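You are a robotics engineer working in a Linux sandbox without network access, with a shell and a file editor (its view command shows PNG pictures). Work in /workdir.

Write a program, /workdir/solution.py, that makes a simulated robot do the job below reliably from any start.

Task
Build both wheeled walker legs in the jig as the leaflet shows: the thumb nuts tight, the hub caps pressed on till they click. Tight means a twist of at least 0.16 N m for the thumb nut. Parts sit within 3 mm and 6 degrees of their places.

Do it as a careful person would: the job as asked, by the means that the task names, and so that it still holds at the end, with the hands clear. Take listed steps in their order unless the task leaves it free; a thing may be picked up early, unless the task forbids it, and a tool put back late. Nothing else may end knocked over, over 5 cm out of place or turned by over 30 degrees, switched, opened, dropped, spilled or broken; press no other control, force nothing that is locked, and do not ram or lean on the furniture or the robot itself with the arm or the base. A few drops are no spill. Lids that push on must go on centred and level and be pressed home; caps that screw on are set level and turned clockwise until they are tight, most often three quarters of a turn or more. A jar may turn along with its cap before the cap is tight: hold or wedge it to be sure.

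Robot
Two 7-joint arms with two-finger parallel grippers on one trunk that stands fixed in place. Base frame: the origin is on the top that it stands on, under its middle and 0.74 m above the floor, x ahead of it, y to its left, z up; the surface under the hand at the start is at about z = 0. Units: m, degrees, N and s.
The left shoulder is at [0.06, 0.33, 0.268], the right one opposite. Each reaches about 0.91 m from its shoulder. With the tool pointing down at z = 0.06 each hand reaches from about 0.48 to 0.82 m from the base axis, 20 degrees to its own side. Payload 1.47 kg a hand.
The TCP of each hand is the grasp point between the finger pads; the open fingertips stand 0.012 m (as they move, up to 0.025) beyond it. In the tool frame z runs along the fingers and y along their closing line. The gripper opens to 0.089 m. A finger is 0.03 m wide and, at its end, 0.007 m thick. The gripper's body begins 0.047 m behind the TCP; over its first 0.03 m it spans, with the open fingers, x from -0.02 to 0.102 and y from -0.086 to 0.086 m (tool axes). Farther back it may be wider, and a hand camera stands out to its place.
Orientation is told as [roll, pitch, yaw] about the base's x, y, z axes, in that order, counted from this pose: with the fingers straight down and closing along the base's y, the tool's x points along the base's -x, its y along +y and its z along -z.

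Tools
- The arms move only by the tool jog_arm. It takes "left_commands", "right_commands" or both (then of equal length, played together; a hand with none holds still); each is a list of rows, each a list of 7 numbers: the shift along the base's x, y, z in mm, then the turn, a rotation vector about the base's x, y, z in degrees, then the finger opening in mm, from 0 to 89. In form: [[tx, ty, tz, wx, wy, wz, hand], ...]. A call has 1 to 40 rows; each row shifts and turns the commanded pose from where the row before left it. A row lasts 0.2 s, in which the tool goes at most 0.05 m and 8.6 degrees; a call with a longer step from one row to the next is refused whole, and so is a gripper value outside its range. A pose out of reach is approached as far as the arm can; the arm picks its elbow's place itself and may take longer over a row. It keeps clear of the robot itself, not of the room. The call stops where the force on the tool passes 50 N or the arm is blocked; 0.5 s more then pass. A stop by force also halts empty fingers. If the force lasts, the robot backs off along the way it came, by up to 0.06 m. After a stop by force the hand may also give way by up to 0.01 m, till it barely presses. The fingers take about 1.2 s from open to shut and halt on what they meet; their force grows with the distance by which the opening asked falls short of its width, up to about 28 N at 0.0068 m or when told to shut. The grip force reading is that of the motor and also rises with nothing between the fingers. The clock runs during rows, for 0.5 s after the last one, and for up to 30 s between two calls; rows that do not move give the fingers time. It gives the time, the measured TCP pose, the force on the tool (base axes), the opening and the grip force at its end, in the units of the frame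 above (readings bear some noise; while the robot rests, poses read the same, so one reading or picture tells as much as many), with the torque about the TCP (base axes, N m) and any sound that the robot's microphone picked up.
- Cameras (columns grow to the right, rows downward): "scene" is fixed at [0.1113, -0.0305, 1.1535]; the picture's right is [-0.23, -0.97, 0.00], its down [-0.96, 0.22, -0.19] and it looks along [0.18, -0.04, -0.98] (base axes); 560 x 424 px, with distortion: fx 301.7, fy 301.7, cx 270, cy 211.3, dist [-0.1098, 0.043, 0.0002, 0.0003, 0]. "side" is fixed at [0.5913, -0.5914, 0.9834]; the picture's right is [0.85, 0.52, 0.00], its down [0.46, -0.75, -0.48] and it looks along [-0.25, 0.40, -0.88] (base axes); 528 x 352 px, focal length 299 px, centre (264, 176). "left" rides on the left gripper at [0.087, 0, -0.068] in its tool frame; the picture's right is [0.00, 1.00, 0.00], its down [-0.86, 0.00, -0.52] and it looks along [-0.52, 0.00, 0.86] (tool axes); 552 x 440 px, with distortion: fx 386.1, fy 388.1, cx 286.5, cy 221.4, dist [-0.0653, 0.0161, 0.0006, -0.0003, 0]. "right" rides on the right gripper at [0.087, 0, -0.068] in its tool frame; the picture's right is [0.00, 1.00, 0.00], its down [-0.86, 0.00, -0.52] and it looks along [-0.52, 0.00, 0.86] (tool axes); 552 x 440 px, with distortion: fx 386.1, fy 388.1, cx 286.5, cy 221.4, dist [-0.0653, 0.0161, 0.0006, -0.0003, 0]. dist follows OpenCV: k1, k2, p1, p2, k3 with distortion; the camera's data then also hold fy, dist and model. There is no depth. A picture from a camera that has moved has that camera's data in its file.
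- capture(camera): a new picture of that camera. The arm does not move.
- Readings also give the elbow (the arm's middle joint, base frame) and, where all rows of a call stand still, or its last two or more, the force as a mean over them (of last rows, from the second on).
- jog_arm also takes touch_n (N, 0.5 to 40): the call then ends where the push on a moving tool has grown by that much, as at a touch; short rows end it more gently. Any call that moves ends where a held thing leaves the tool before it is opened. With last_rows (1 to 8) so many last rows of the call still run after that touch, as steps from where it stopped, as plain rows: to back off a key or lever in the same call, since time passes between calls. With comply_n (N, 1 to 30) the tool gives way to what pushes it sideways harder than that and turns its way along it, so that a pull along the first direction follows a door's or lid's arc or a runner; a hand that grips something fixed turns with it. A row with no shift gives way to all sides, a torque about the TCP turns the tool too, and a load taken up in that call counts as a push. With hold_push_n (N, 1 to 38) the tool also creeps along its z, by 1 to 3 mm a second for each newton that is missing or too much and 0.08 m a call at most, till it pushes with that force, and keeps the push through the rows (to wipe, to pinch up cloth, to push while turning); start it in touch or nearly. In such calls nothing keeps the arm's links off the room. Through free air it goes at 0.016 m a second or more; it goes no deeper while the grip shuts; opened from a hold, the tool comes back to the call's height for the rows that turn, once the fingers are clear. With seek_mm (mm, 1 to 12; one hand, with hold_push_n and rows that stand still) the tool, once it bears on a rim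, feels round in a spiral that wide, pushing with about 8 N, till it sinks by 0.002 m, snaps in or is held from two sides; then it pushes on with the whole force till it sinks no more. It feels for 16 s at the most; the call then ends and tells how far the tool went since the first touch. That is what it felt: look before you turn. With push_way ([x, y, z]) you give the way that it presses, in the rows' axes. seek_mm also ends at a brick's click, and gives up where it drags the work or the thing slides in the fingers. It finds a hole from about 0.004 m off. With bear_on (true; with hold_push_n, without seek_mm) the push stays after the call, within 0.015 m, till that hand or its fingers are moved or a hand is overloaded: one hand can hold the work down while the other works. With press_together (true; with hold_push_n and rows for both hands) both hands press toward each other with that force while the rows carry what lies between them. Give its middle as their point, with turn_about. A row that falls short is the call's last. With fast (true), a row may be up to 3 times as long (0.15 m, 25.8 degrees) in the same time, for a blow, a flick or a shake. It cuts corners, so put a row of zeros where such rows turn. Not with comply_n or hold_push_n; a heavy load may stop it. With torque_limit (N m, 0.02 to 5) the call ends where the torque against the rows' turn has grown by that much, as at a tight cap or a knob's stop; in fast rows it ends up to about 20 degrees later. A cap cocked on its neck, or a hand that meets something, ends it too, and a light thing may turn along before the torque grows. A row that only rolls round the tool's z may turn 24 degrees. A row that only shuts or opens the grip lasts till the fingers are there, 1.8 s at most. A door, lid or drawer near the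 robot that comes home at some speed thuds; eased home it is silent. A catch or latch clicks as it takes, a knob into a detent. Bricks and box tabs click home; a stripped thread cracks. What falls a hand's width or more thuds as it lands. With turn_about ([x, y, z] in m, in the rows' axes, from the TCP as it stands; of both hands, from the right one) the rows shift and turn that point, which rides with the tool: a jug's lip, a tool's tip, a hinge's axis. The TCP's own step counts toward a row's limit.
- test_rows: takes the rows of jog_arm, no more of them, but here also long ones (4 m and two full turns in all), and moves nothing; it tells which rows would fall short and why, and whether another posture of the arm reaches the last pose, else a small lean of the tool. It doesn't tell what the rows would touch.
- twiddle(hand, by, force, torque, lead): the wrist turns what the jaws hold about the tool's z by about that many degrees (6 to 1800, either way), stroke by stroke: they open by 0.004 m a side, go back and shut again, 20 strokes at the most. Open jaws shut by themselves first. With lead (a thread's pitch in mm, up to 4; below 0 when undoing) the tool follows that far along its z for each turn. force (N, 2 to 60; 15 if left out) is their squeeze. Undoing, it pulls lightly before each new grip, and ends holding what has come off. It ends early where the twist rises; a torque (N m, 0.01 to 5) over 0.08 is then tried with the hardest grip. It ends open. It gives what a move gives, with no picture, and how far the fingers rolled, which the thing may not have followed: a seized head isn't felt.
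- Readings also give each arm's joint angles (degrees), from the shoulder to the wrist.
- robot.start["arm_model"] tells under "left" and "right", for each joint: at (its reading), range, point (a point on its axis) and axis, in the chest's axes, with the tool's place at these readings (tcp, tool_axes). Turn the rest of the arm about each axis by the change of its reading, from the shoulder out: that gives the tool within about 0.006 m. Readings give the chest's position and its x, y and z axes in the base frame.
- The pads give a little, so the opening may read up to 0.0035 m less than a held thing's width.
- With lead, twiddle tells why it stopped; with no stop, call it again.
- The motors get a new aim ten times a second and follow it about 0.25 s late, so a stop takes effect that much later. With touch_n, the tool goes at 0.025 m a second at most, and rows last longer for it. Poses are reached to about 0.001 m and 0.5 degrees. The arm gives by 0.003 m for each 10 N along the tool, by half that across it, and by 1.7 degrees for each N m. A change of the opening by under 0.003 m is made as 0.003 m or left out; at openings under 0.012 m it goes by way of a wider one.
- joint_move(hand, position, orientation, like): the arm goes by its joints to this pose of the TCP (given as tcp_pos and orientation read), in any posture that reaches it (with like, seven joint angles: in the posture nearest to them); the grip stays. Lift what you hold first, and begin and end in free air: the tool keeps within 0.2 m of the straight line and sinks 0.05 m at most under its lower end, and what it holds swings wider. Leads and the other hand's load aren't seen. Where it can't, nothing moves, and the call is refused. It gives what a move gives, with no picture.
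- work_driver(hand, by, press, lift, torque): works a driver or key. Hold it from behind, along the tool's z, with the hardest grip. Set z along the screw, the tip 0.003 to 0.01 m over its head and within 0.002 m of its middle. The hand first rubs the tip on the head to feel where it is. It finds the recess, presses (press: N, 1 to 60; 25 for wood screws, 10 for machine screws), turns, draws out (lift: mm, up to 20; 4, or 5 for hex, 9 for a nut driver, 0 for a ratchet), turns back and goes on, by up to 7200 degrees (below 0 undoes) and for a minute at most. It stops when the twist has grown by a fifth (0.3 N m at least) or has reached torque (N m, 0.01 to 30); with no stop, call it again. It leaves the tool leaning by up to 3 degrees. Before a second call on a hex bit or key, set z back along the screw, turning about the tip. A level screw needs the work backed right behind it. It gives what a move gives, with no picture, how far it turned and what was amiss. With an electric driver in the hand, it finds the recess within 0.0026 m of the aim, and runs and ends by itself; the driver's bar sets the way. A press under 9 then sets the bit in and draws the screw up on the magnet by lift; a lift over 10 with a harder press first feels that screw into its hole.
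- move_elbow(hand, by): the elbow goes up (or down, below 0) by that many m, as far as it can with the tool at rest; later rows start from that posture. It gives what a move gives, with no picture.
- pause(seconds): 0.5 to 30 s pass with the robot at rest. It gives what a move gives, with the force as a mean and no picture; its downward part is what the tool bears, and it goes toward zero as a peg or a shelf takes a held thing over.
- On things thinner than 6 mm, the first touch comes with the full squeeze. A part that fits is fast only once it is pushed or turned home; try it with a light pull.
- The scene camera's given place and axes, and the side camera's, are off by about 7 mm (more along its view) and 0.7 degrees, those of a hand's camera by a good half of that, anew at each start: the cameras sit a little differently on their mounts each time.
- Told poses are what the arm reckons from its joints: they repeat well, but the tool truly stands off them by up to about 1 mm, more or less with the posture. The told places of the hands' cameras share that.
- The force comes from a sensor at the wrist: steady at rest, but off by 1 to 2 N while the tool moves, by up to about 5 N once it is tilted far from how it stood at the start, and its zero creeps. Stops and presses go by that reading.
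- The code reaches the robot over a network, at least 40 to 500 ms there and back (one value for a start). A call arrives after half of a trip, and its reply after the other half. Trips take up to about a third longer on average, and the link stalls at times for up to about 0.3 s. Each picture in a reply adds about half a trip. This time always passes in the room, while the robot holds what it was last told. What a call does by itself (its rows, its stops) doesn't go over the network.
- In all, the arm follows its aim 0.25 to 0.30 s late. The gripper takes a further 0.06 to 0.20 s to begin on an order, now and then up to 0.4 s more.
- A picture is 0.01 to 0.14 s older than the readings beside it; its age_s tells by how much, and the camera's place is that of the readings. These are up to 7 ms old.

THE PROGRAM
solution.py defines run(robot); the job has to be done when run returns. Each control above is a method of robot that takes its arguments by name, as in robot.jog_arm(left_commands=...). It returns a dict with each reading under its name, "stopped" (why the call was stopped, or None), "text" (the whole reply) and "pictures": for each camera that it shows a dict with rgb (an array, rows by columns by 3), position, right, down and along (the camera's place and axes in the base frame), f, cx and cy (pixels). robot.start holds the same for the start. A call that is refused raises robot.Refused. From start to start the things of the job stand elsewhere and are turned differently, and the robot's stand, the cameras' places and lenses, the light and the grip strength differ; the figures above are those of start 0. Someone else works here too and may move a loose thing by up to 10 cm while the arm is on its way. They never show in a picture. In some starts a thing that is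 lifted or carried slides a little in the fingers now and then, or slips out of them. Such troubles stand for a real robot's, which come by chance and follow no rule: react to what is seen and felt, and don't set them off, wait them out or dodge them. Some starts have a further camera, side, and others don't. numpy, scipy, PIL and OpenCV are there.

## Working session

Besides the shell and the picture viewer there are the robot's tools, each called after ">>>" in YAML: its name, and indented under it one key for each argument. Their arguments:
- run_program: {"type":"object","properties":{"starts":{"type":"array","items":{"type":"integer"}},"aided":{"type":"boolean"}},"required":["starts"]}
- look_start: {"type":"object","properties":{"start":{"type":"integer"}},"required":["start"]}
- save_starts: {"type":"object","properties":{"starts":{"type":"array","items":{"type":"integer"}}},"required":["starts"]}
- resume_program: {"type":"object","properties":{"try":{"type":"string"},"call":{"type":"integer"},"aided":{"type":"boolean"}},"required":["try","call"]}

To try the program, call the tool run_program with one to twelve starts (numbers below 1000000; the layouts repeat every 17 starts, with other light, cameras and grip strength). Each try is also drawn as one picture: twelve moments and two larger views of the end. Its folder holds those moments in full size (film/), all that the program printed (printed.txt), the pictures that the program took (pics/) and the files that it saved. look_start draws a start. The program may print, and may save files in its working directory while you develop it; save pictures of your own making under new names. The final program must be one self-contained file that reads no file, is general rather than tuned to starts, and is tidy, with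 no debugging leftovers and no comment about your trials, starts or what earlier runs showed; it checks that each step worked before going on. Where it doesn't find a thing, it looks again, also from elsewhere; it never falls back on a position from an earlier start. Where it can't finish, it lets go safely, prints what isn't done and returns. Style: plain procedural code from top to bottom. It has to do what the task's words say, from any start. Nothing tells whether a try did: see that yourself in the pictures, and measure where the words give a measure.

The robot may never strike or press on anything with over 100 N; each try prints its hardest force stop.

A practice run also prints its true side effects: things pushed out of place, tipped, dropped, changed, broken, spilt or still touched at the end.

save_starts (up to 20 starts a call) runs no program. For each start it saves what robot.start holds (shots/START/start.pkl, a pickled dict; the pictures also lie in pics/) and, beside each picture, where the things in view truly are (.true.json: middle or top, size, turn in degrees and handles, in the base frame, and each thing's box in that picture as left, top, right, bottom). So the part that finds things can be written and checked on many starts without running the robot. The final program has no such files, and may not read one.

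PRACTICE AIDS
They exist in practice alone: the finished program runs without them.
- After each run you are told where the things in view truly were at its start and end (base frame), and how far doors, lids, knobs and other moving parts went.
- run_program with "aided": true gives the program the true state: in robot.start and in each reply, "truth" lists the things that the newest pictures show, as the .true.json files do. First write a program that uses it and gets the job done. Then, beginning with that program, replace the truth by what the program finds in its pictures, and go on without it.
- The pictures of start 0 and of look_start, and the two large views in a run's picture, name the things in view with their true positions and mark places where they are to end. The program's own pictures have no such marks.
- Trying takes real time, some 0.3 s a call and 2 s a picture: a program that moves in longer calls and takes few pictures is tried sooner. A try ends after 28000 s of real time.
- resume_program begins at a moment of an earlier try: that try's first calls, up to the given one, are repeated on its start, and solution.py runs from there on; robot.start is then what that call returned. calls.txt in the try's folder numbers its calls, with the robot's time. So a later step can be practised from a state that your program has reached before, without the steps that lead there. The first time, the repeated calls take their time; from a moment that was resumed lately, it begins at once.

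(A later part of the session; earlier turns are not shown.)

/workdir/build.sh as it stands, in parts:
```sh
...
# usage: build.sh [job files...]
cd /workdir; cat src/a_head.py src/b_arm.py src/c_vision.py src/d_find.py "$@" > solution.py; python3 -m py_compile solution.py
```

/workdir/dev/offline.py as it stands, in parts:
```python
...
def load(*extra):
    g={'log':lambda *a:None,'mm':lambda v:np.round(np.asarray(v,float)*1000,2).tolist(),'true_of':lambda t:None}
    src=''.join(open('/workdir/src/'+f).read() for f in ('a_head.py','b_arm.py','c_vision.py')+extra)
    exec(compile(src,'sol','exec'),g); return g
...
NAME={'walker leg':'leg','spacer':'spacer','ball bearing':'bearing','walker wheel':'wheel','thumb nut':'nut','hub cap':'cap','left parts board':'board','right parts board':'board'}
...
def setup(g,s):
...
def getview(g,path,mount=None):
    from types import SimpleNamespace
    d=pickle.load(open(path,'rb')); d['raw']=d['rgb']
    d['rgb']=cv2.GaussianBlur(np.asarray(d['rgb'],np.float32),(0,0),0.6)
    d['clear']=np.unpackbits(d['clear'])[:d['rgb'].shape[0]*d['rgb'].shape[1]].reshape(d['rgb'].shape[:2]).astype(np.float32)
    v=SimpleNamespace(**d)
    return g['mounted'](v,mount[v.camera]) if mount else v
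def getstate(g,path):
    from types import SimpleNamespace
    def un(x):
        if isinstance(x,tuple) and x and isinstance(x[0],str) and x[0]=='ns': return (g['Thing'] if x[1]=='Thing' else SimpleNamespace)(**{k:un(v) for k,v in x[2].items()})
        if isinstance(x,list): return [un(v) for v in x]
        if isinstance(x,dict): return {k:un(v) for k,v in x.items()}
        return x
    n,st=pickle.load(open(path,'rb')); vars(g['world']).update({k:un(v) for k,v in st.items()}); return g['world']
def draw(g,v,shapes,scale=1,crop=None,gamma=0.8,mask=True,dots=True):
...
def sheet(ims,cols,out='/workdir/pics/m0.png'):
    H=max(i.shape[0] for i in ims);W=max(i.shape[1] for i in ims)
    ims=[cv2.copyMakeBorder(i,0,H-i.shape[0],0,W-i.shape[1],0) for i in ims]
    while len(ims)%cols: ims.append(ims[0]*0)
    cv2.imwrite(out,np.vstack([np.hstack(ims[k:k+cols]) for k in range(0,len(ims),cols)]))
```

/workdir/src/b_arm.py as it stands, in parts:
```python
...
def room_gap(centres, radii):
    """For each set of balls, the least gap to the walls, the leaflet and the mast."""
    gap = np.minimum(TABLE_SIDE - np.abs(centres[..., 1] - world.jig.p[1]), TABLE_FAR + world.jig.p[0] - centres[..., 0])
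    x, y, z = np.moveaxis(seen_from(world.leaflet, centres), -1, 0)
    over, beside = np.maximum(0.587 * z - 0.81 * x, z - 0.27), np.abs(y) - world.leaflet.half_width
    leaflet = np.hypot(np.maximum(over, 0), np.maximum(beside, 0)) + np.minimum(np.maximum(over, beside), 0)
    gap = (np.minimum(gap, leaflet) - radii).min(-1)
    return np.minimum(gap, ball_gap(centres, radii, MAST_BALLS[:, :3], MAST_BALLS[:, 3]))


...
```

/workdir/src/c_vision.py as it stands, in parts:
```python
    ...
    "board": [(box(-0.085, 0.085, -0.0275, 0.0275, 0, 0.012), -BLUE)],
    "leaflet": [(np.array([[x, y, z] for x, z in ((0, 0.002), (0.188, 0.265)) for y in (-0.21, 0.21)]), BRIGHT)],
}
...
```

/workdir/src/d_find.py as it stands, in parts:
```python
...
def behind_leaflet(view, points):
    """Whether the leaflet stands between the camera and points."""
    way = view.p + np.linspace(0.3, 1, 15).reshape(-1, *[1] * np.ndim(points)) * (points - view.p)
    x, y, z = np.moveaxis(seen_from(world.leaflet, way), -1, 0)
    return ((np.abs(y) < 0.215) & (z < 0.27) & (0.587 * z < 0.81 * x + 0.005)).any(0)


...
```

View /workdir/pics/m0.png

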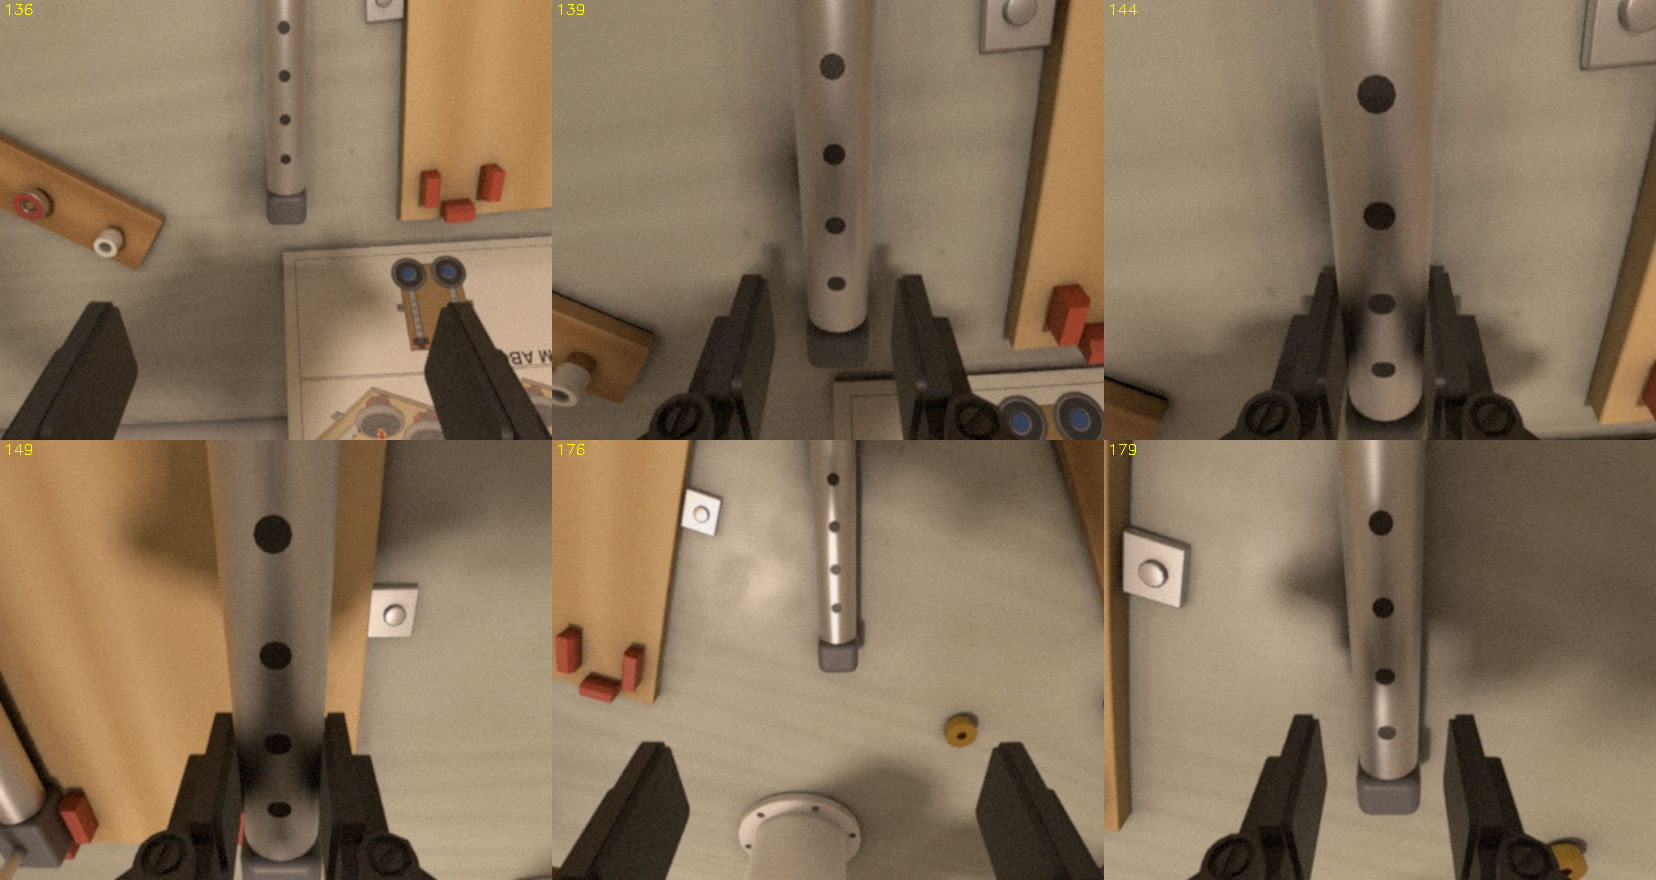

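```bash
cd /workdir/dev; cat > t29.py <<'E'
from offline import *
import glob
g=load('d_find.py','e_job.py')
ims=[]
for s,n in ((102,59),(103,58),(105,58),(107,58),(108,60),(111,58)):
    d=f'/workdir/runs/013_start{s}'; w=setup(g,s%17); L=w.leaflet; getstate(g,d+'/state_0.pkl')
    v=getview(g,f'{d}/view_{n:04d}.pkl',w.mount)
    print(s,[t for t in v.truth if 'leaflet' in t['name']],L.p,L.yaw)
    ims.append(draw(g,v,[g['on_thing'](L,g['LOOKS']['leaflet'][0][0])]))
sheet(ims,3)
E
python3 t29.py; cd ../runs; grep -v "press " 013_start102/printed.txt | tail -8 | cut -c1-200; grep -v "press " 013_start103/printed.txt | sed -n '20,50p' | cut -c1-200
```

```text
102 [] [ 0.583 -0.16   0.   ] 0.0
103 [{'name': 'walker leaflet', 'centre': [0.679, -0.06, 0.133], 'size': [0.42, 0.193, 0.265], 'yaw': -90.0, 'tilt': 0, 'foot_top_z': [0.0, 0.265]}] [ 0.583 -0.06   0.   ] 0.0
105 [{'name': 'walker leaflet', 'centre': [0.608, 0.002, 0.133], 'size': [0.42, 0.193, 0.265], 'yaw': -88.0, 'tilt': 0, 'foot_top_z': [0.0, 0.265]}] [0.511 0.002 0.   ] 2.0
107 [{'name': 'walker leaflet', 'centre': [0.615, -0.01, 0.133], 'size': [0.42, 0.193, 0.265], 'yaw': -92.0, 'tilt': 0, 'foot_top_z': [0.0, 0.265]}] [ 0.518 -0.01   0.   ] -2.0
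108 [{'name': 'walker leaflet', 'centre': [0.629, -0.115, 0.133], 'size': [0.42, 0.193, 0.265], 'yaw': -91.0, 'tilt': 0, 'foot_top_z': [0.0, 0.265]}] [ 0.532 -0.115  0.   ] -1.0
111 [{'name': 'walker leaflet', 'centre': [0.626, 0.031, 0.133], 'size': [0.42, 0.193, 0.265], 'yaw': -92.0, 'tilt': 0, 'foot_top_z': [0.0, 0.265]}] [0.529 0.032 0.   ] -2.0
[220 t390 r828]    approach [-0.81, 0.31, 0.2] [-0.1 -0.1  0. ]
[221 t394 r840] entered [-0.36, 0.26, 90.9] [ 0.  -0.2  0. ]
[223 t401 r858] let go [-0.11, 0.01, -0.1] [ 0.  -0.1  0.3]
[228 t406 r870] spacer in place? [-0.62, 0.27, 0.0] -0.0 m0.68 s1.00 true [0.275, -0.088] z[0.04, 0.052] tilt 0 yaw -155.0
[228 t406 r870] CHECKPOINT 3
[228 t406 r870] ===== 3 ('spacer', 0.04, -0.072)
[228 t406 r872] STUCK no spacer is within reach
wall end 23:32:07 cpu 54.867297206
[183 t363 r780]    held [0.01, 0.08, -0.25] 1.0 [ 0.    0.06 -0.  ]
[186 t372 r800] leg down [0.33, 0.62, 0.33] [ 0.6  0.  -1.6] [0.02, 0.13, -0.01]
[191 t379 r815] leg in place? [-0.14, 0.32, -0.0] 0.16 m1.00 s0.60 true [0.39, -0.132] z[0.012, 0.102] tilt 0 yaw -90.0
[191 t379 r815] CHECKPOINT 2
[191 t379 r815] ===== 2 ('spacer', 0.04, 0.072)
[197 t388 r836] spacer right high [434.71, -371.62, 20.0] 0.0 low [0.57, -0.04, 0.0] m0.90 s1.00 both [0.59, 0.01, 0.3] m0.84 true [0.435, -0.371] z[0.02, 0.032] tilt 0 yaw -94.0
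[202 t395 r854] gripped 0.016 19.9 at [-0.55, 0.0, 27.5] seen [0.45, 0.01, -0.0] 0.69
[210 t408 r890]    held [-0.26, -0.07, 0.0] 0.61
[210 t408 r890] axle [0.15, 0.23, -0.03] m0.74 s1.00 [274.75, 12.4, 12.03]
[213 t413 r901]    approach [0.08, 0.2, 0.7] [-0.2 -0.1  0. ]
[214 t417 r913] entered [0.18, 0.2, 90.5] [0.9 0.2 0. ]
[216 t423 r932] let go [0.28, 0.4, 0.2] [0.5 0.  0.5]
[221 t429 r946] spacer in place? [0.29, 0.21, 0.0] -0.0 m0.85 s1.00 true [0.275, 0.013] z[0.04, 0.052] tilt 0 yaw 67.0
[221 t429 r946] CHECKPOINT 3
[221 t429 r946] ===== 3 ('spacer', 0.04, -0.072)
[227 t440 r970] spacer right high [431.79, -427.85, 20.0] 0.0 low [0.26, 0.81, 0.0] m0.31 s1.00 both [0.18, 0.68, -0.15] m0.38 None
[235 t452 r993] spacer right high [432.69, -428.48, 20.0] 0.0 low [-0.44, 1.66, 0.0] m0.31 s1.00 both [-0.05, 1.5, 0.3] m0.37 None
[243 t464 r1017] spacer right high [432.23, -428.6, 20.0] 0.0 low [1.01, 1.29, -0.0] m0.31 s1.00 both [0.45, 0.96, -0.58] m0.36 None
[251 t476 r1037] spacer right high [432.35, -428.7, 20.0] 0.0 low [0.73, 0.94, 0.0] m0.33 s1.00 both [0.31, 0.71, -0.51] m0.40 None
[259 t488 r1061] spacer right high [432.34, -428.72, 20.0] -0.0 low [0.7, 1.02, 0.0] m0.31 s1.00 both [0.19, 0.9, -0.63] m0.41 None
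[267 t500 r1082] spacer right high [432.39, -428.58, 20.0] -0.0 low [1.41, 1.78, 0.0] m0.28 s1.00 both [0.44, 0.97, -0.39] m0.37 None
[275 t512 r1104] spacer right high [432.35, -428.6, 20.0] -0.0 low [0.88, 1.09, -0.0] m0.32 s1.00 both [0.18, 0.74, -0.84] m0.37 None
[283 t524 r1129] spacer right high [432.34, -429.07, 20.0] 0.0 low [1.21, 1.27, -0.0] m0.36 s1.00 both [0.45, 1.06, -0.88] m0.36 None
[291 t536 r1149] spacer right high [432.42, -428.97, 20.0] -0.0 low [1.08, 1.06, -0.0] m0.35 s1.00 both [0.36, 0.76, -0.79] m0.36 None
[299 t548 r1172] spacer right high [432.21, -428.94, 20.0] 0.0 low [1.2, 0.89, -0.0] m0.35 s1.00 both [0.42, 0.66, -0.91] m0.35 None
[307 t560 r1197] spacer right high [432.08, -428.74, 20.0] 0.0 low [1.13, 0.77, 0.0] m0.36 s1.00 both [0.53, 0.76, -0.77] m0.37 None
[315 t572 r1222] spacer right high [432.4, -429.13, 20.0] 0.0 low [1.67, 1.39, 0.0] m0.28 s1.00 both [0.28, 0.68, -0.84] m0.39 None
[316 t574 r1226] STUCK a spacer could not be fitted
wall end 23:38:04 cpu 69.399914202
```

View /workdir/pics/m0.png

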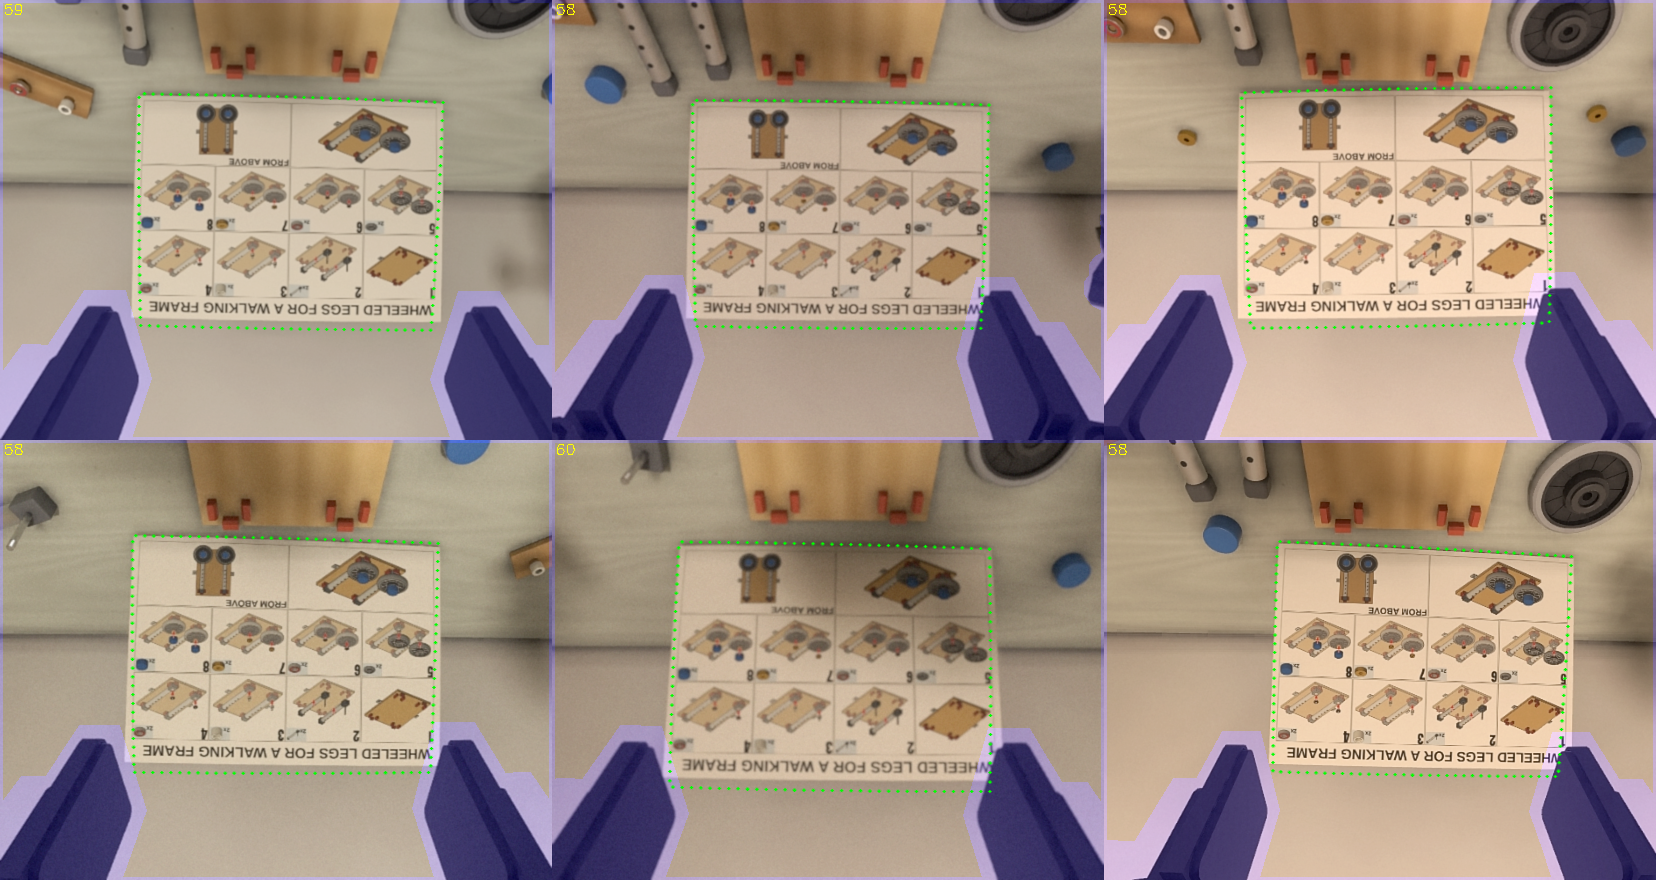

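```bash
cd /workdir/dev; cat > t30.py <<'E'
from offline import *
import glob,re
g=load('d_find.py','e_job.py')
ims=[]
for d in sorted(glob.glob('/workdir/runs/013_*')):
    s=int(d[-3:]); w=setup(g,s%17); L=w.leaflet; getstate(g,d+'/state_0.pkl')
    ns=[int(m) for m in re.findall(r'\[(\d+) t\d+ r\d+\] leaflet',open(d+'/printed.txt').read())]
    V=[getview(g,f'{d}/view_{n:04d}.pkl',w.mount) for n in ns]
    def shape(x): return np.array([[a,y,z] for a,z in ((0,x[5]),(x[3],x[4])) for y in (-x[6],x[6])])@g['spin'](x[2]).T+[x[0],x[1],0]
    x,seen,found=g['fit'](lambda x:[(v,shape(x),g['BRIGHT']) for v in V],[L.p[0],L.p[1],L.yaw,0.16,0.265,0.002,0.21],[0.005,0.005,1,0.03,0.01,0.002,0.002],(10,6,4,2.5,2))
    print(s,(x[:2]-L.p[:2])*1000,round(x[2]-L.yaw,1),x[3:],seen,found)
    ims.append(draw(g,V[0],[shape(x)]))
sheet(ims[:6],3)
E
python3 t30.py
```

```text
102 [-0.438 -1.477] 0.2 [0.15  0.265 0.005 0.21 ] [0.975 0.967] [1.    0.991]
103 [ 1.68  -0.951] -0.1 [0.15  0.265 0.004 0.211] [0.875 0.867] [1. 1.]
104 [ 3.921 -1.326] -0.1 [0.15  0.265 0.003 0.212] [0.917] [1.]
105 [ 1.715 -1.838] -0.8 [0.15  0.265 0.004 0.211] [0.933 0.925] [1. 1.]
107 [2.135 2.919] -1.0 [0.15  0.264 0.003 0.211] [0.9   0.892] [1.    0.981]
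108 [-0.165  1.085] 0.7 [0.149 0.267 0.007 0.209] [0.867 0.975] [0.971 0.991]
109 [-0.585  3.857] -0.0 [0.149 0.266 0.006 0.21 ] [0.925 0.917] [1. 1.]
111 [2.771 3.21 ] -0.2 [0.151 0.265 0.003 0.211] [0.917] [1.]
112 [ 2.25  -4.737] 0.4 [0.15  0.265 0.004 0.211] [0.892 0.825] [0.972 0.98 ]
113 [3.194 4.251] -0.8 [0.151 0.264 0.003 0.211] [0.925 0.917] [0.991 1.   ]
115 [2.453 3.461] -0.2 [0.15  0.264 0.003 0.211] [0.9   0.892] [1. 1.]
116 [0.429 3.047] -0.8 [0.15  0.265 0.005 0.21 ] [0.908 0.908] [0.991 0.991]
```

```bash
cd /workdir; python3 - <<'E'
import re
def sub(f,a,b):
    s=open(f).read(); assert s.count(a)==1,(f,a,s.count(a)); open(f,'w').write(s.replace(a,b))
sub('src/c_vision.py','((0, 0.002), (0.188, 0.265))','((0, 0.004), (0.150, 0.265))')
sub('src/b_arm.py','0.587 * z - 0.81 * x','0.5 * z - 0.866 * x')
sub('src/d_find.py','(0.587 * z < 0.81 * x + 0.005)','(0.5 * z < 0.866 * x + 0.005)')
E
cat > dev/evalvis.py <<'E'
from offline import *
import glob,os
from multiprocessing import Pool
os.environ['OMP_NUM_THREADS']='1'; cv2.setNumThreads(1)
g=load('d_find.py','e_job.py')
def things_of(v):
    return [g['new_thing'](NAME[t['name']],[*t['centre'][:2],t['foot_top_z'][0]],t['yaw']+(90 if 'leg' in t['name'] else 0)) for t in v.truth if t['name'] in NAME]
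def one(d):
    s=int(d.split('start')[1]); w=setup(g,s%17); L=w.leaflet; boards=[t for t in w.things if t.kind=='board']; all0=list(w.things); getstate(g,d+'/state_0.pkl'); w.leaflet=L
    n0=pickle.load(open(d+'/state_0.pkl','rb'))[0]
    out=[]
    for f in sorted(glob.glob(d+'/view_*.pkl')):
        v=getview(g,f,w.mount)
        if v.n>n0+60 or v.tool_p[2]<0.15: continue
        T=things_of(v)+(all0 if v.n<=n0 else [])
        w.things=boards
        for kind in sys.argv[2].split(','):
            if kind in('bearing','spacer'):
                C=[c for b in boards for k in(-1,0,1) for peg in [g['on_thing'](b,(k*0.058,0,0.02))] for c in g['spot'](v,kind,0.02,0.5,(peg[:2]-0.008,peg[:2]+0.008))[:1]]
            else: C=[c for c in g['spot'](v,kind,0.0,0.55) if g['on_table'](c.p) and not g['behind_leaflet'](v,c.p) and not g['over_jig'](c.p)]
            for c in C:
                r=g['refine']([v],c)
                t=min(T,key=lambda t:g['apart'](t.p,r.p)+0.003*(t.kind!=kind),default=None)
                ok=t is not None and t.kind==kind and g['apart'](t.p,r.p)<0.006 and (kind!='leg' or abs(g['wrap'](t.yaw-r.yaw))<5)
                out.append(dict(f=f,kind=kind,p=r.p,yaw=r.yaw,score=c.score,match=r.match,seen=r.seen,ok=ok,near=t and t.kind,d=t and g['apart'](t.p,r.p),range=np.linalg.norm(r.p-v.p)))
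            for t in things_of(v):
                if t.kind==kind and g['shows'](v,t) and not g['over_jig'](t.p) and not any(o['f']==f and o['ok'] and o['kind']==kind and g['apart'](o['p'],t.p)<0.006 for o in out):
                    out.append(dict(f=f,kind=kind,p=t.p,yaw=t.yaw,score=0,match=0,seen=1,ok=True,near=kind,d=0,range=np.linalg.norm(t.p-v.p)))
    return out
if __name__=='__main__':
    with Pool(2) as P: R=sum(P.map(one,sorted(glob.glob(f'/workdir/runs/{sys.argv[1]}*')),1),[])
    pickle.dump(R,open(f'/workdir/dev/evalvis_{sys.argv[3]}.pkl','wb'))
E
cd dev; time python3 evalvis.py 013 board,leg,wheel,cap,nut,bearing,spacer a
```

```text
real	3m4.261s
user	5m14.663s
sys	0m17.722s
```

```bash
cd /workdir/dev; cat > evalrep.py <<'E'
import pickle,sys,numpy as np
R=pickle.load(open(f'evalvis_{sys.argv[1]}.pkl','rb'))
for kind in dict.fromkeys(r['kind'] for r in R):
    K=[r for r in R if r['kind']==kind]
    acc=lambda r:r['score']>0.72 and r['match']>(0.85 if kind=='leg' else 0.6) and r['seen']>0.7
    ok=[r for r in K if r['ok']]
    print(f"== {kind}: true {len(ok)} accepted {sum(map(acc,ok))} unspotted {sum(r['score']==0 for r in ok)}; score pct",np.percentile([r['score'] for r in ok if r['score']],[2,10,50]).round(2),'match pct',np.percentile([r['match'] for r in ok if r['score']],[2,10,50]).round(2))
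    bad=sorted([r for r in K if not r['ok'] and r['seen']>0.7],key=lambda r:-r['match']-r['score'])
    print('   false accepted',sum(map(acc,bad)),'of',len(bad))
    for r in bad[:int(sys.argv[2]) if len(sys.argv)>2 else 6]: print('   ',r['f'][-22:],r['p'].round(3),round(r['yaw']),f"score {r['score']:.2f} m {r['match']:.2f} s {r['seen']:.2f} near {r['near']} {r['d'] or 0:.3f} range {r['range']:.2f}")
E
python3 evalrep.py a
```

```text
== leg: true 115 accepted 79 unspotted 4; score pct [0.59 0.63 0.81] match pct [0.83 0.96 1.  ]
   false accepted 5 of 364
    start107/view_0083.pkl [ 0.235 -0.183 -0.   ] 328 score 0.90 m 1.00 s 1.00 near leg 0.007 range 0.54
    start115/view_0067.pkl [ 0.411 -0.246 -0.   ] 174 score 0.82 m 1.00 s 1.00 near leg 0.070 range 0.40
    start111/view_0004.pkl [ 0.377 -0.174 -0.   ] 175 score 0.77 m 1.00 s 1.00 near leg 0.072 range 0.33
    start111/view_0032.pkl [ 0.374 -0.174 -0.   ] 174 score 0.75 m 1.00 s 1.00 near leg 0.069 range 0.33
    start115/view_0079.pkl [ 0.41  -0.246 -0.   ] 174 score 0.82 m 0.90 s 1.00 near leg 0.069 range 0.38
    start109/view_0090.pkl [ 0.223  0.028 -0.   ] 266 score 0.67 m 1.00 s 0.80 near leg 0.068 range 0.56
== wheel: true 91 accepted 60 unspotted 0; score pct [0.55 0.63 0.92] match pct [0.67 0.93 1.  ]
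   false accepted 1 of 16
    start102/view_0097.pkl [ 0.418  0.057 -0.   ] 0 score 0.81 m 1.00 s 0.86 near wheel 0.006 range 0.53
    start103/view_0081.pkl [ 0.18   0.217 -0.   ] 0 score 0.60 m 0.44 s 1.00 near wheel 0.029 range 0.43
    start109/view_0064.pkl [0.136 0.185 0.   ] 0 score 0.66 m 0.37 s 0.98 near wheel 0.044 range 0.45
    start102/view_0091.pkl [0.448 0.062 0.   ] 0 score 0.61 m 0.40 s 0.94 near wheel 0.037 range 0.38
    start109/view_0076.pkl [0.122 0.193 0.   ] 0 score 0.58 m 0.42 s 0.90 near wheel 0.035 range 0.48
    start102/view_0113.pkl [0.453 0.08  0.   ] 0 score 0.62 m 0.36 s 0.84 near wheel 0.045 range 0.45
== board: true 86 accepted 55 unspotted 0; score pct [0.58 0.66 0.96] match pct [0.54 0.59 0.74]
   false accepted 0 of 4
    start115/view_0067.pkl [ 0.401 -0.475 -0.   ] 52 score 0.59 m 0.36 s 1.00 near bearing 0.002 range 0.47
    start107/view_0079.pkl [ 0.309 -0.481 -0.   ] 89 score 0.56 m 0.31 s 0.82 near bearing 0.005 range 0.50
    start104/view_0067.pkl [ 0.313 -0.004  0.   ] 52 score 0.64 m 0.19 s 0.90 near nut 0.073 range 0.49
    start112/view_0113.pkl [ 0.093 -0.028 -0.   ] 72 score 0.57 m 0.12 s 0.82 near cap 0.106 range 0.36
== bearing: true 156 accepted 110 unspotted 16; score pct [0.56 0.63 0.89] match pct [0.56 0.64 0.84]
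   false accepted 0 of 0
== spacer: true 108 accepted 98 unspotted 0; score pct [0.58 0.79 0.93] match pct [0.72 0.8  0.94]
   false accepted 14 of 61
    start107/view_0058.pkl [0.548 0.348 0.02 ] 0 score 0.91 m 0.91 s 0.97 near spacer 0.008 range 0.66
    start111/view_0080.pkl [0.404 0.387 0.02 ] 0 score 0.91 m 0.71 s 1.00 near bearing 0.005 range 0.41
    start115/view_0073.pkl [0.378 0.297 0.02 ] 0 score 0.92 m 0.70 s 1.00 near bearing 0.004 range 0.40
    start109/view_0096.pkl [0.446 0.333 0.02 ] 0 score 0.89 m 0.70 s 1.00 near board 0.003 range 0.38
    start105/view_0090.pkl [ 0.413 -0.317  0.02 ] 0 score 0.84 m 0.73 s 1.00 near bearing 0.003 range 0.32
    start115/view_0073.pkl [0.368 0.24  0.02 ] 0 score 0.95 m 0.60 s 1.00 near board 0.004 range 0.41
== cap: true 119 accepted 79 unspotted 0; score pct [0.56 0.63 1.  ] match pct [0.62 0.76 0.92]
   false accepted 0 of 39
    start109/view_0087.pkl [0.536 0.292 0.   ] 0 score 0.60 m 0.47 s 0.83 near cap 0.016 range 0.38
    start104/view_0091.pkl [ 0.176  0.033 -0.   ] 0 score 0.92 m 0.15 s 1.00 near cap 0.042 range 0.39
    start115/view_0088.pkl [ 0.515 -0.12   0.   ] 0 score 0.58 m 0.30 s 1.00 near leg 0.209 range 0.45
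    start112/view_0062.pkl [0.412 0.137 0.   ] 0 score 0.57 m 0.29 s 1.00 near nut 0.186 range 0.51
    start112/view_0059.pkl [0.414 0.137 0.   ] 0 score 0.57 m 0.29 s 1.00 near nut 0.186 range 0.55
    start115/view_0088.pkl [ 0.512 -0.134  0.   ] 0 score 0.55 m 0.28 s 1.00 near leg 0.200 range 0.44
== nut: true 171 accepted 119 unspotted 8; score pct [0.57 0.63 0.99] match pct [0.76 0.88 0.95]
   false accepted 2 of 24
    start113/view_0058.pkl [ 0.575  0.277 -0.   ] 0 score 0.99 m 1.00 s 1.00 near nut 0.006 range 0.66
    start113/view_0061.pkl [ 0.575  0.277 -0.   ] 0 score 0.98 m 1.00 s 1.00 near nut 0.006 range 0.64
    start115/view_0032.pkl [ 0.49  -0.139 -0.   ] 0 score 0.61 m 0.51 s 1.00 near leg 0.178 range 0.39
    start107/view_0118.pkl [ 0.186 -0.028 -0.   ] 0 score 0.56 m 0.49 s 1.00 near nut 0.016 range 0.35
    start113/view_0079.pkl [0.413 0.302 0.   ] 0 score 0.56 m 0.42 s 1.00 near spacer 0.013 range 0.51
    start112/view_0074.pkl [0.329 0.486 0.   ] 0 score 0.56 m 0.40 s 1.00 near bearing 0.020 range 0.45
```

```bash
cd /workdir/dev; cat > t31.py <<'E'
from offline import *
g=load('d_find.py','e_job.py')
R=pickle.load(open('evalvis_a.pkl','rb'))
def crop(r,txt,z=0.005):
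    d=r['f'].rsplit('/',1)[0]; w=getstate(g,d+'/state_0.pkl'); v=getview(g,r['f'],w.mount)
    c=g['project'](v,r['p']+[0,0,z]); im=draw(g,v,[],4,(c,22),mask=False); cv2.putText(im,txt,(2,170),0,0.45,(255,255,255),1); return im
A=[r for r in R if r['kind']=='spacer' and not r['ok'] and r['match']>0.55 and r['score']>0.7 and r['seen']>0.7][:20]
B=[r for r in R if r['kind']=='bearing' and r['ok'] and r['seen']>0.7 and (r['score']<0.72 or r['match']<0.6)][:30]
C=[r for r in R if r['kind']=='spacer' and r['ok'] and r['seen']>0.7][::10][:10]
sheet([crop(r,f"{r['kind'][:2]} {r['score']:.2f} {r['match']:.2f} r{r['range']:.2f}") for r in A+B+C],10)
print(len(A),len(B))
E
python3 t31.py
```

```text
19 30
```

View /workdir/pics/m0.png

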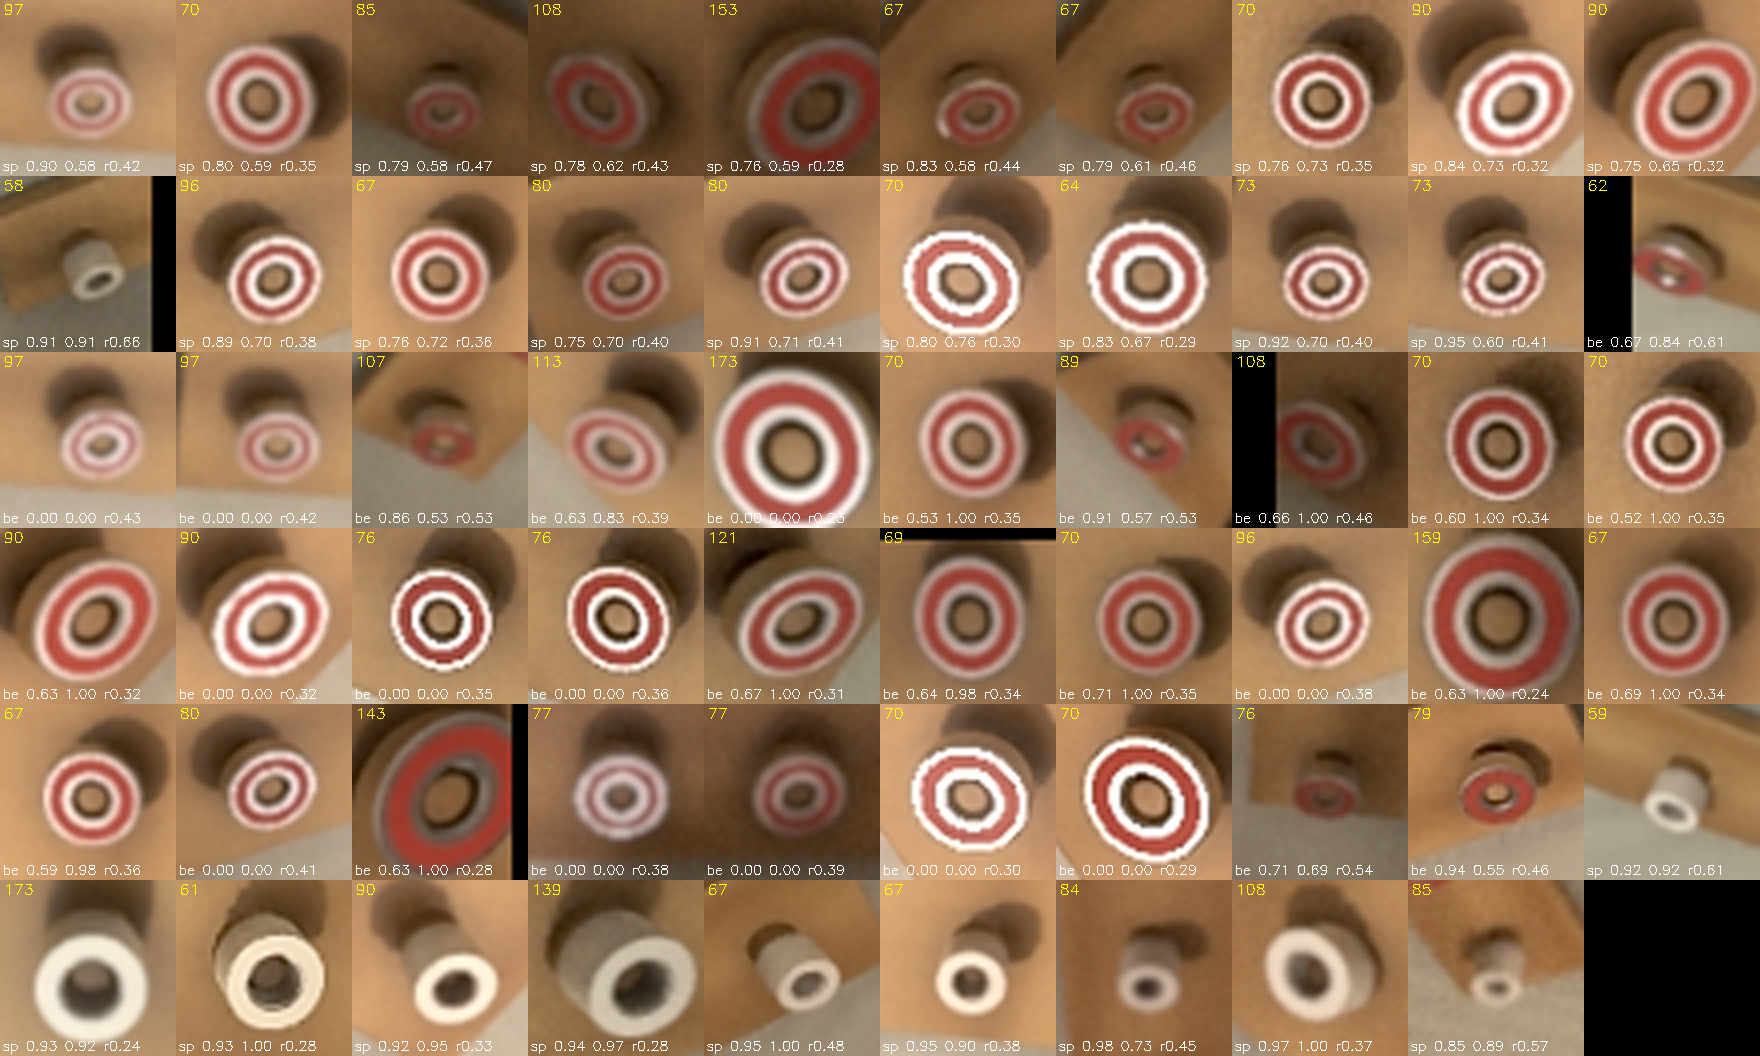

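```bash
cd /workdir/runs; grep -n "DROPPED\|moved" 0*/printed.txt | cut -c1-200; echo; grep -h "   held" 013*/printed.txt | awk '{print}' | python3 -c "
import sys,re
for l in sys.stdin:
    v=[float(x) for x in re.search(r'held \[(.*?)\]',l).group(1).split(',')]
    if max(map(abs,v))>0.8: print(l.strip())
" | head -40; grep -v "press " 013_start105/printed.txt | sed -n '18,50p' | cut -c1-220
```

```text
011_start1/printed.txt:5:[307 t472 r1143] DROPPED [444.0, 361.8, 179.9]
013_start103/printed.txt:17:[162 t331 r703] DROPPED [412.6, -299.2, 123.7]
013_start104/printed.txt:215:[560 t933 r2795] moved {'kind': 'cap', 'p': array([ 0.5405, -0.5595, -0.    ]), 'yaw': -4.129336350310097e-14, 'built': False, 'seen': np.float64(1.0), 'match': 0.9}
013_start105/printed.txt:27:[169 t333 r673] DROPPED [225.5, 61.3, 152.4]
013_start107/printed.txt:7:[88 t170 r346] moved {'kind': 'leg', 'p': array([ 0.2404, -0.1802, -0.    ]), 'yaw': 328.2077214061346, 'built': False, 'seen': np.float64(0.7176470588235294), 'match': 1.0}
013_start109/printed.txt:234:[659 t1118 r2984] moved {'kind': 'cap', 'p': array([ 0.3461, -0.5458, -0.    ]), 'yaw': -2.632644423025501e-13, 'built': False, 'seen': np.float64(1.0), 'match': 0.9770114
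013_start111/printed.txt:39:[240 t508 r1067] moved {'kind': 'spacer', 'p': array([0.3923, 0.3311, 0.02  ]), 'yaw': -4.3162964365706696e-15, 'built': False, 'seen': np.float64(1.0), 'match': 0.95945945
013_start111/printed.txt:138:[473 t944 r2116] moved {'kind': 'wheel', 'p': array([0.2194, 0.2895, 0.    ]), 'yaw': 2.441302592492499e-13, 'built': False, 'seen': np.float64(1.0), 'match': 0.9833333333
013_start116/printed.txt:137:[402 t606 r1611] moved {'kind': 'nut', 'p': array([ 0.5903, -0.3999, -0.    ]), 'yaw': -2.9680159196558284e-14, 'built': False, 'seen': np.float64(1.0), 'match': 1.0}

[83 t146 r288]    held [0.5, 0.32, 1.84] 0.73 [ 0.    0.23 -0.  ]
[619 t1015 r2968]    held [-1.38, -0.02, 0.0] 0.52
[144 t288 r579]    held [0.16, 1.12, 0.36] 0.95 [ 0.    0.06 -0.  ]
[135 t250 r518]    held [-0.1, 0.86, 0.11] 0.5 [ 0.   -0.34  0.  ]
[160 t301 r632]    held [-0.22, 0.96, 0.07] 0.5 [ 0.   -0.41  0.  ]
[185 t351 r757]    held [-0.09, 0.91, 0.03] 0.5 [-0.   -0.52 -0.  ]
[210 t406 r884]    held [-0.15, 0.91, -0.32] 0.51 [ 0.    0.14 -0.  ]
[235 t462 r1023]    held [-0.04, 0.87, 0.05] 0.5 [-0.   -0.47 -0.  ]
[260 t513 r1133]    held [-0.12, 0.99, -0.36] 0.48 [-0.   -0.07 -0.  ]
[285 t567 r1246]    held [-0.14, 1.03, -0.24] 0.49 [-0.   -0.11 -0.  ]
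[310 t616 r1364]    held [0.07, 0.96, 0.07] 0.47 [ 0.   -0.19  0.  ]
[335 t666 r1479]    held [-0.05, 0.96, -0.15] 0.5 [ 0.   -0.19  0.  ]
[360 t717 r1600]    held [-0.07, 0.93, 0.18] 0.5 [ 0.    0.23 -0.  ]
[385 t767 r1727]    held [-0.19, 0.98, 0.2] 0.45 [ 0.   -0.23  0.  ]
[410 t819 r1849]    held [-0.25, 0.96, 0.02] 0.49 [ 0.   -0.44  0.  ]
[101 t179 r392]    held [-3.63, -0.24, 3.2] 0.38 [-0.   -8.58 -0.  ]
[295 t485 r1155]    held [2.07, 0.03, 0.0] 0.87
[233 t428 r936]    held [0.69, -0.13, -0.96] 0.83 [-0.    3.01  0.  ]
[155 t269 r568]    held [0.69, 0.19, -0.96] 0.79 [ 0.    3.34 -0.  ]
[161 t278 r592]    held [0.47, 0.01, -1.02] 0.79 [ 0.    2.65 -0.  ]
[144 t288 r579]    held [0.16, 1.12, 0.36] 0.95 [ 0.    0.06 -0.  ]
[147 t297 r594] leg down [-0.3, -0.66, 1.27] [ 0.2  0.2 -1.3] [-0.05, -0.16, -0.02]
[152 t303 r605] leg in place? [-0.54, 0.13, -0.0] 0.16 m0.98 s0.80 true [0.339, -0.082] z[0.012, 0.102] tilt 0 yaw -90.0
[152 t303 r605] CHECKPOINT 2
[152 t303 r605] ===== 2 ('spacer', 0.04, 0.072)
[158 t314 r622] spacer right high [411.59, -258.96, 20.0] -0.0 low [-0.03, -0.19, 0.0] m0.87 s1.00 both [0.39, 0.3, 0.9] m0.92 true [0.412, -0.259] z[0.02, 0.032] tilt 0 yaw -92.0
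[163 t321 r640] gripped 0.0151 17.1 at [-0.31, 0.0, 28.3] seen [-0.04, 0.06, -0.0] 0.72
[169 t333 r673]     SOUND ['heard: thud']
[169 t333 r673]     jog_arm stopped: stopped in row 3 (right hand): the held thing left the tool; the commanded pose is now the {'heard': 'thud'}
[169 t333 r673] DROPPED [225.5, 61.3, 152.4]
[195 t381 r763] spacer left high [432.25, 364.57, 20.0] -0.0 low [-0.0, -0.13, 0.0] m0.86 s1.00 both [0.31, -0.0, 0.48] m0.94 true [0.432, 0.364] z[0.02, 0.032] tilt 0 yaw -82.0
[200 t389 r781] gripped 0.0155 27.9 at [-0.46, -0.0, 28.92] seen [0.12, 0.05, -0.0] 0.49
[209 t404 r824]    held [0.02, -0.1, 0.0] 0.49
[209 t404 r824] axle [-0.53, -0.52, 0.5] m0.87 s1.00 [224.95, 62.09, 11.5]
[212 t409 r836]    approach [0.25, 0.11, 0.08] [ 0.1 -0.   0.2]
[213 t413 r847] entered [0.25, -0.04, 91.98] [-0.1 -0.6  0. ]
[215 t420 r866] let go [0.35, -0.29, 0.18] [-0.1 -0.4  0.4]
[220 t426 r882] spacer in place? [-0.21, -0.34, 0.0] -0.0 m0.68 s1.00 true [0.224, 0.062] z[0.04, 0.052] tilt 0 yaw -102.0
[220 t426 r882] CHECKPOINT 3
[220 t426 r882] ===== 3 ('spacer', 0.04, -0.072)
[263 t509 r1040] REFUSED left [ -37. -104.  -15.  149.  -20.  134.  102.]
[264 t509 r1040] REFUSED left [ -37. -104.  -15.  149.  -20.  134.  102.]
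[265 t509 r1041] REFUSED left [ -37. -104.  -15.  149.  -20.  134.  102.]
[281 t538 r1095] STUCK a spacer cannot be found
wall end 23:36:10 cpu 61.905600845
```

```bash
cd /workdir/runs; sed -n '12,21p' 013_start103/printed.txt | cut -c1-220; sed -n '2,10p' 011_start1/printed.txt | cut -c1-220; sed -n '6,14p' 013_start111/printed.txt | cut -c1-220; grep -n "spacer" 013_start105/printed.txt | tail -2 | cut -c1-200; cd ../dev; python3 - <<'E'
from offline import *
import glob
g=load('d_find.py','e_job.py')
d='/workdir/runs/013_start105'; w=getstate(g,d+'/state_0.pkl'); ims=[]
for f in sorted(glob.glob(d+'/view_*.pkl')):
    v=getview(g,f,w.mount)
    for t in v.truth:
        if t['name']=='spacer' and t['tilt']>20 and v.n>169:
            c=g['project'](v,np.array(t['centre'])); 
            if len(ims)==0: print(t)
            if 0<c[0]<552 and 0<c[1]<440: ims.append(draw(g,v,[],4,(c,36),mask=False))
print(len(ims)); sheet(ims[:12],6)
E
```

```text
[150 t310 r657] CHECKPOINT 1
[150 t310 r657] ===== 1 ('leg', 0.012, -0.072)
[156 t319 r677] leg right high [422.42, -298.76, -0.0] 2.88 low [0.59, 0.16, -0.0] m1.00 s0.80 both [0.45, 0.16, -0.3] m0.86 true [0.423, -0.298] z[0.0, 0.09] tilt 0 yaw -87.0
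[161 t328 r696] gripped 0.0248 16.5 at [9.69, -0.0, 29.47] seen [-0.18, 0.16, -0.04] 1.0
[162 t331 r703]     jog_arm stopped: stopped in row 8 (right hand): the held thing left the tool; the commanded pose is now the {}
[162 t331 r703] DROPPED [412.6, -299.2, 123.7]
[173 t346 r738] leg right high [422.71, -313.6, -0.0] 356.2 low [0.52, -0.14, -0.0] m1.00 s0.60 both [0.4, -0.12, -0.36] m0.83 true [0.423, -0.313] z[0.0, 0.09] tilt 0 yaw -94.0
[178 t355 r756] gripped 0.0248 18.7 at [39.62, 0.0, 29.52] seen [0.01, 0.09, -0.22] 1.0
[183 t363 r780]    held [0.01, 0.08, -0.25] 1.0 [ 0.    0.06 -0.  ]
[186 t372 r800] leg down [0.33, 0.62, 0.33] [ 0.6  0.  -1.6] [0.02, 0.13, -0.01]
[301 t461 r1109] bearing left high [443.66, 361.83, 20.0] 0.0 low [-0.02, 0.3, 0.0] m1.00 s1.00 both [-0.1, -0.02, -0.36] m1.00 true [0.444, 0.362] z[0.02, 0.027] tilt 0 yaw -90.0
[306 t468 r1132] gripped 0.0216 27.4 at [0.21, -0.0, 26.76] seen [-0.15, -0.0, -0.0] 1.0
[307 t472 r1143]     jog_arm stopped: stopped in row 10 (left hand): the held thing left the tool; the commanded pose is now the {}
[307 t472 r1143] DROPPED [444.0, 361.8, 179.9]
[321 t492 r1191] bearing left high [443.37, 362.25, 20.0] 0.0 low [0.19, -0.3, 0.0] m0.98 s1.00 both [-0.03, 0.04, -0.33] m1.00 true [0.443, 0.362] z[0.02, 0.027] tilt 0 yaw -96.0
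[326 t500 r1210] gripped 0.0221 27.2 at [0.39, -0.0, 26.73] seen [0.09, -0.04, -0.0] 0.99
[335 t515 r1262]    held [0.01, -0.01, 0.0] 1.0
[335 t515 r1262] axle [0.73, -0.97, -0.1] m0.61 s1.00 [275.68, 11.96, 12.1]
[338 t519 r1274]    approach [-0.69, -0.23, 0.87] [-0.22  0.01 -0.  ]
[122 t273 r551] leg left high [306.14, -166.95, -0.0] 354.86 low [-0.22, 0.29, -0.0] m1.00 s0.80 both [-0.19, 0.26, 0.01] m0.98 true [0.305, -0.166] z[0.0, 0.09] tilt 0 yaw -96.0
[127 t282 r566] gripped 0.0248 26.8 at [10.37, -0.0, 29.99] seen [0.02, -0.54, -0.05] 0.85
[132 t292 r590]    held [-0.06, -0.59, -0.04] 0.82 [ 0.    0.25 -0.  ]
[135 t301 r610] leg down [0.98, 0.02, 0.15] [-0.9  1.9  3.8] [-0.11, 0.22, -0.07]
[140 t308 r621] leg in place? [0.87, 0.08, -0.0] 0.87 m1.00 s0.80 true [0.34, 0.062] z[0.012, 0.102] tilt 0 yaw -90.0
[140 t308 r621] CHECKPOINT 1
[140 t308 r621] ===== 1 ('leg', 0.012, -0.072)
[146 t318 r641] leg left high [310.42, -255.76, -0.0] 4.15 low [-0.02, 0.51, 0.0] m1.00 s0.80 both [0.01, 0.45, 0.07] m0.90 true [0.31, -0.255] z[0.0, 0.09] tilt 0 yaw -86.0
[151 t328 r659] gripped 0.0248 27.4 at [10.19, -0.0, 30.83] seen [-0.1, -0.59, -0.25] 0.77
37:[220 t426 r882] ===== 3 ('spacer', 0.04, -0.072)
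41:[281 t538 r1095] STUCK a spacer cannot be found
{'name': 'spacer', 'centre': [0.369, 0.112, 0.008], 'size': [0.016, 0.015, 0.012], 'yaw': 76.0, 'tilt': 90, 'foot_top_z': [0.0, 0.015]}
8
```

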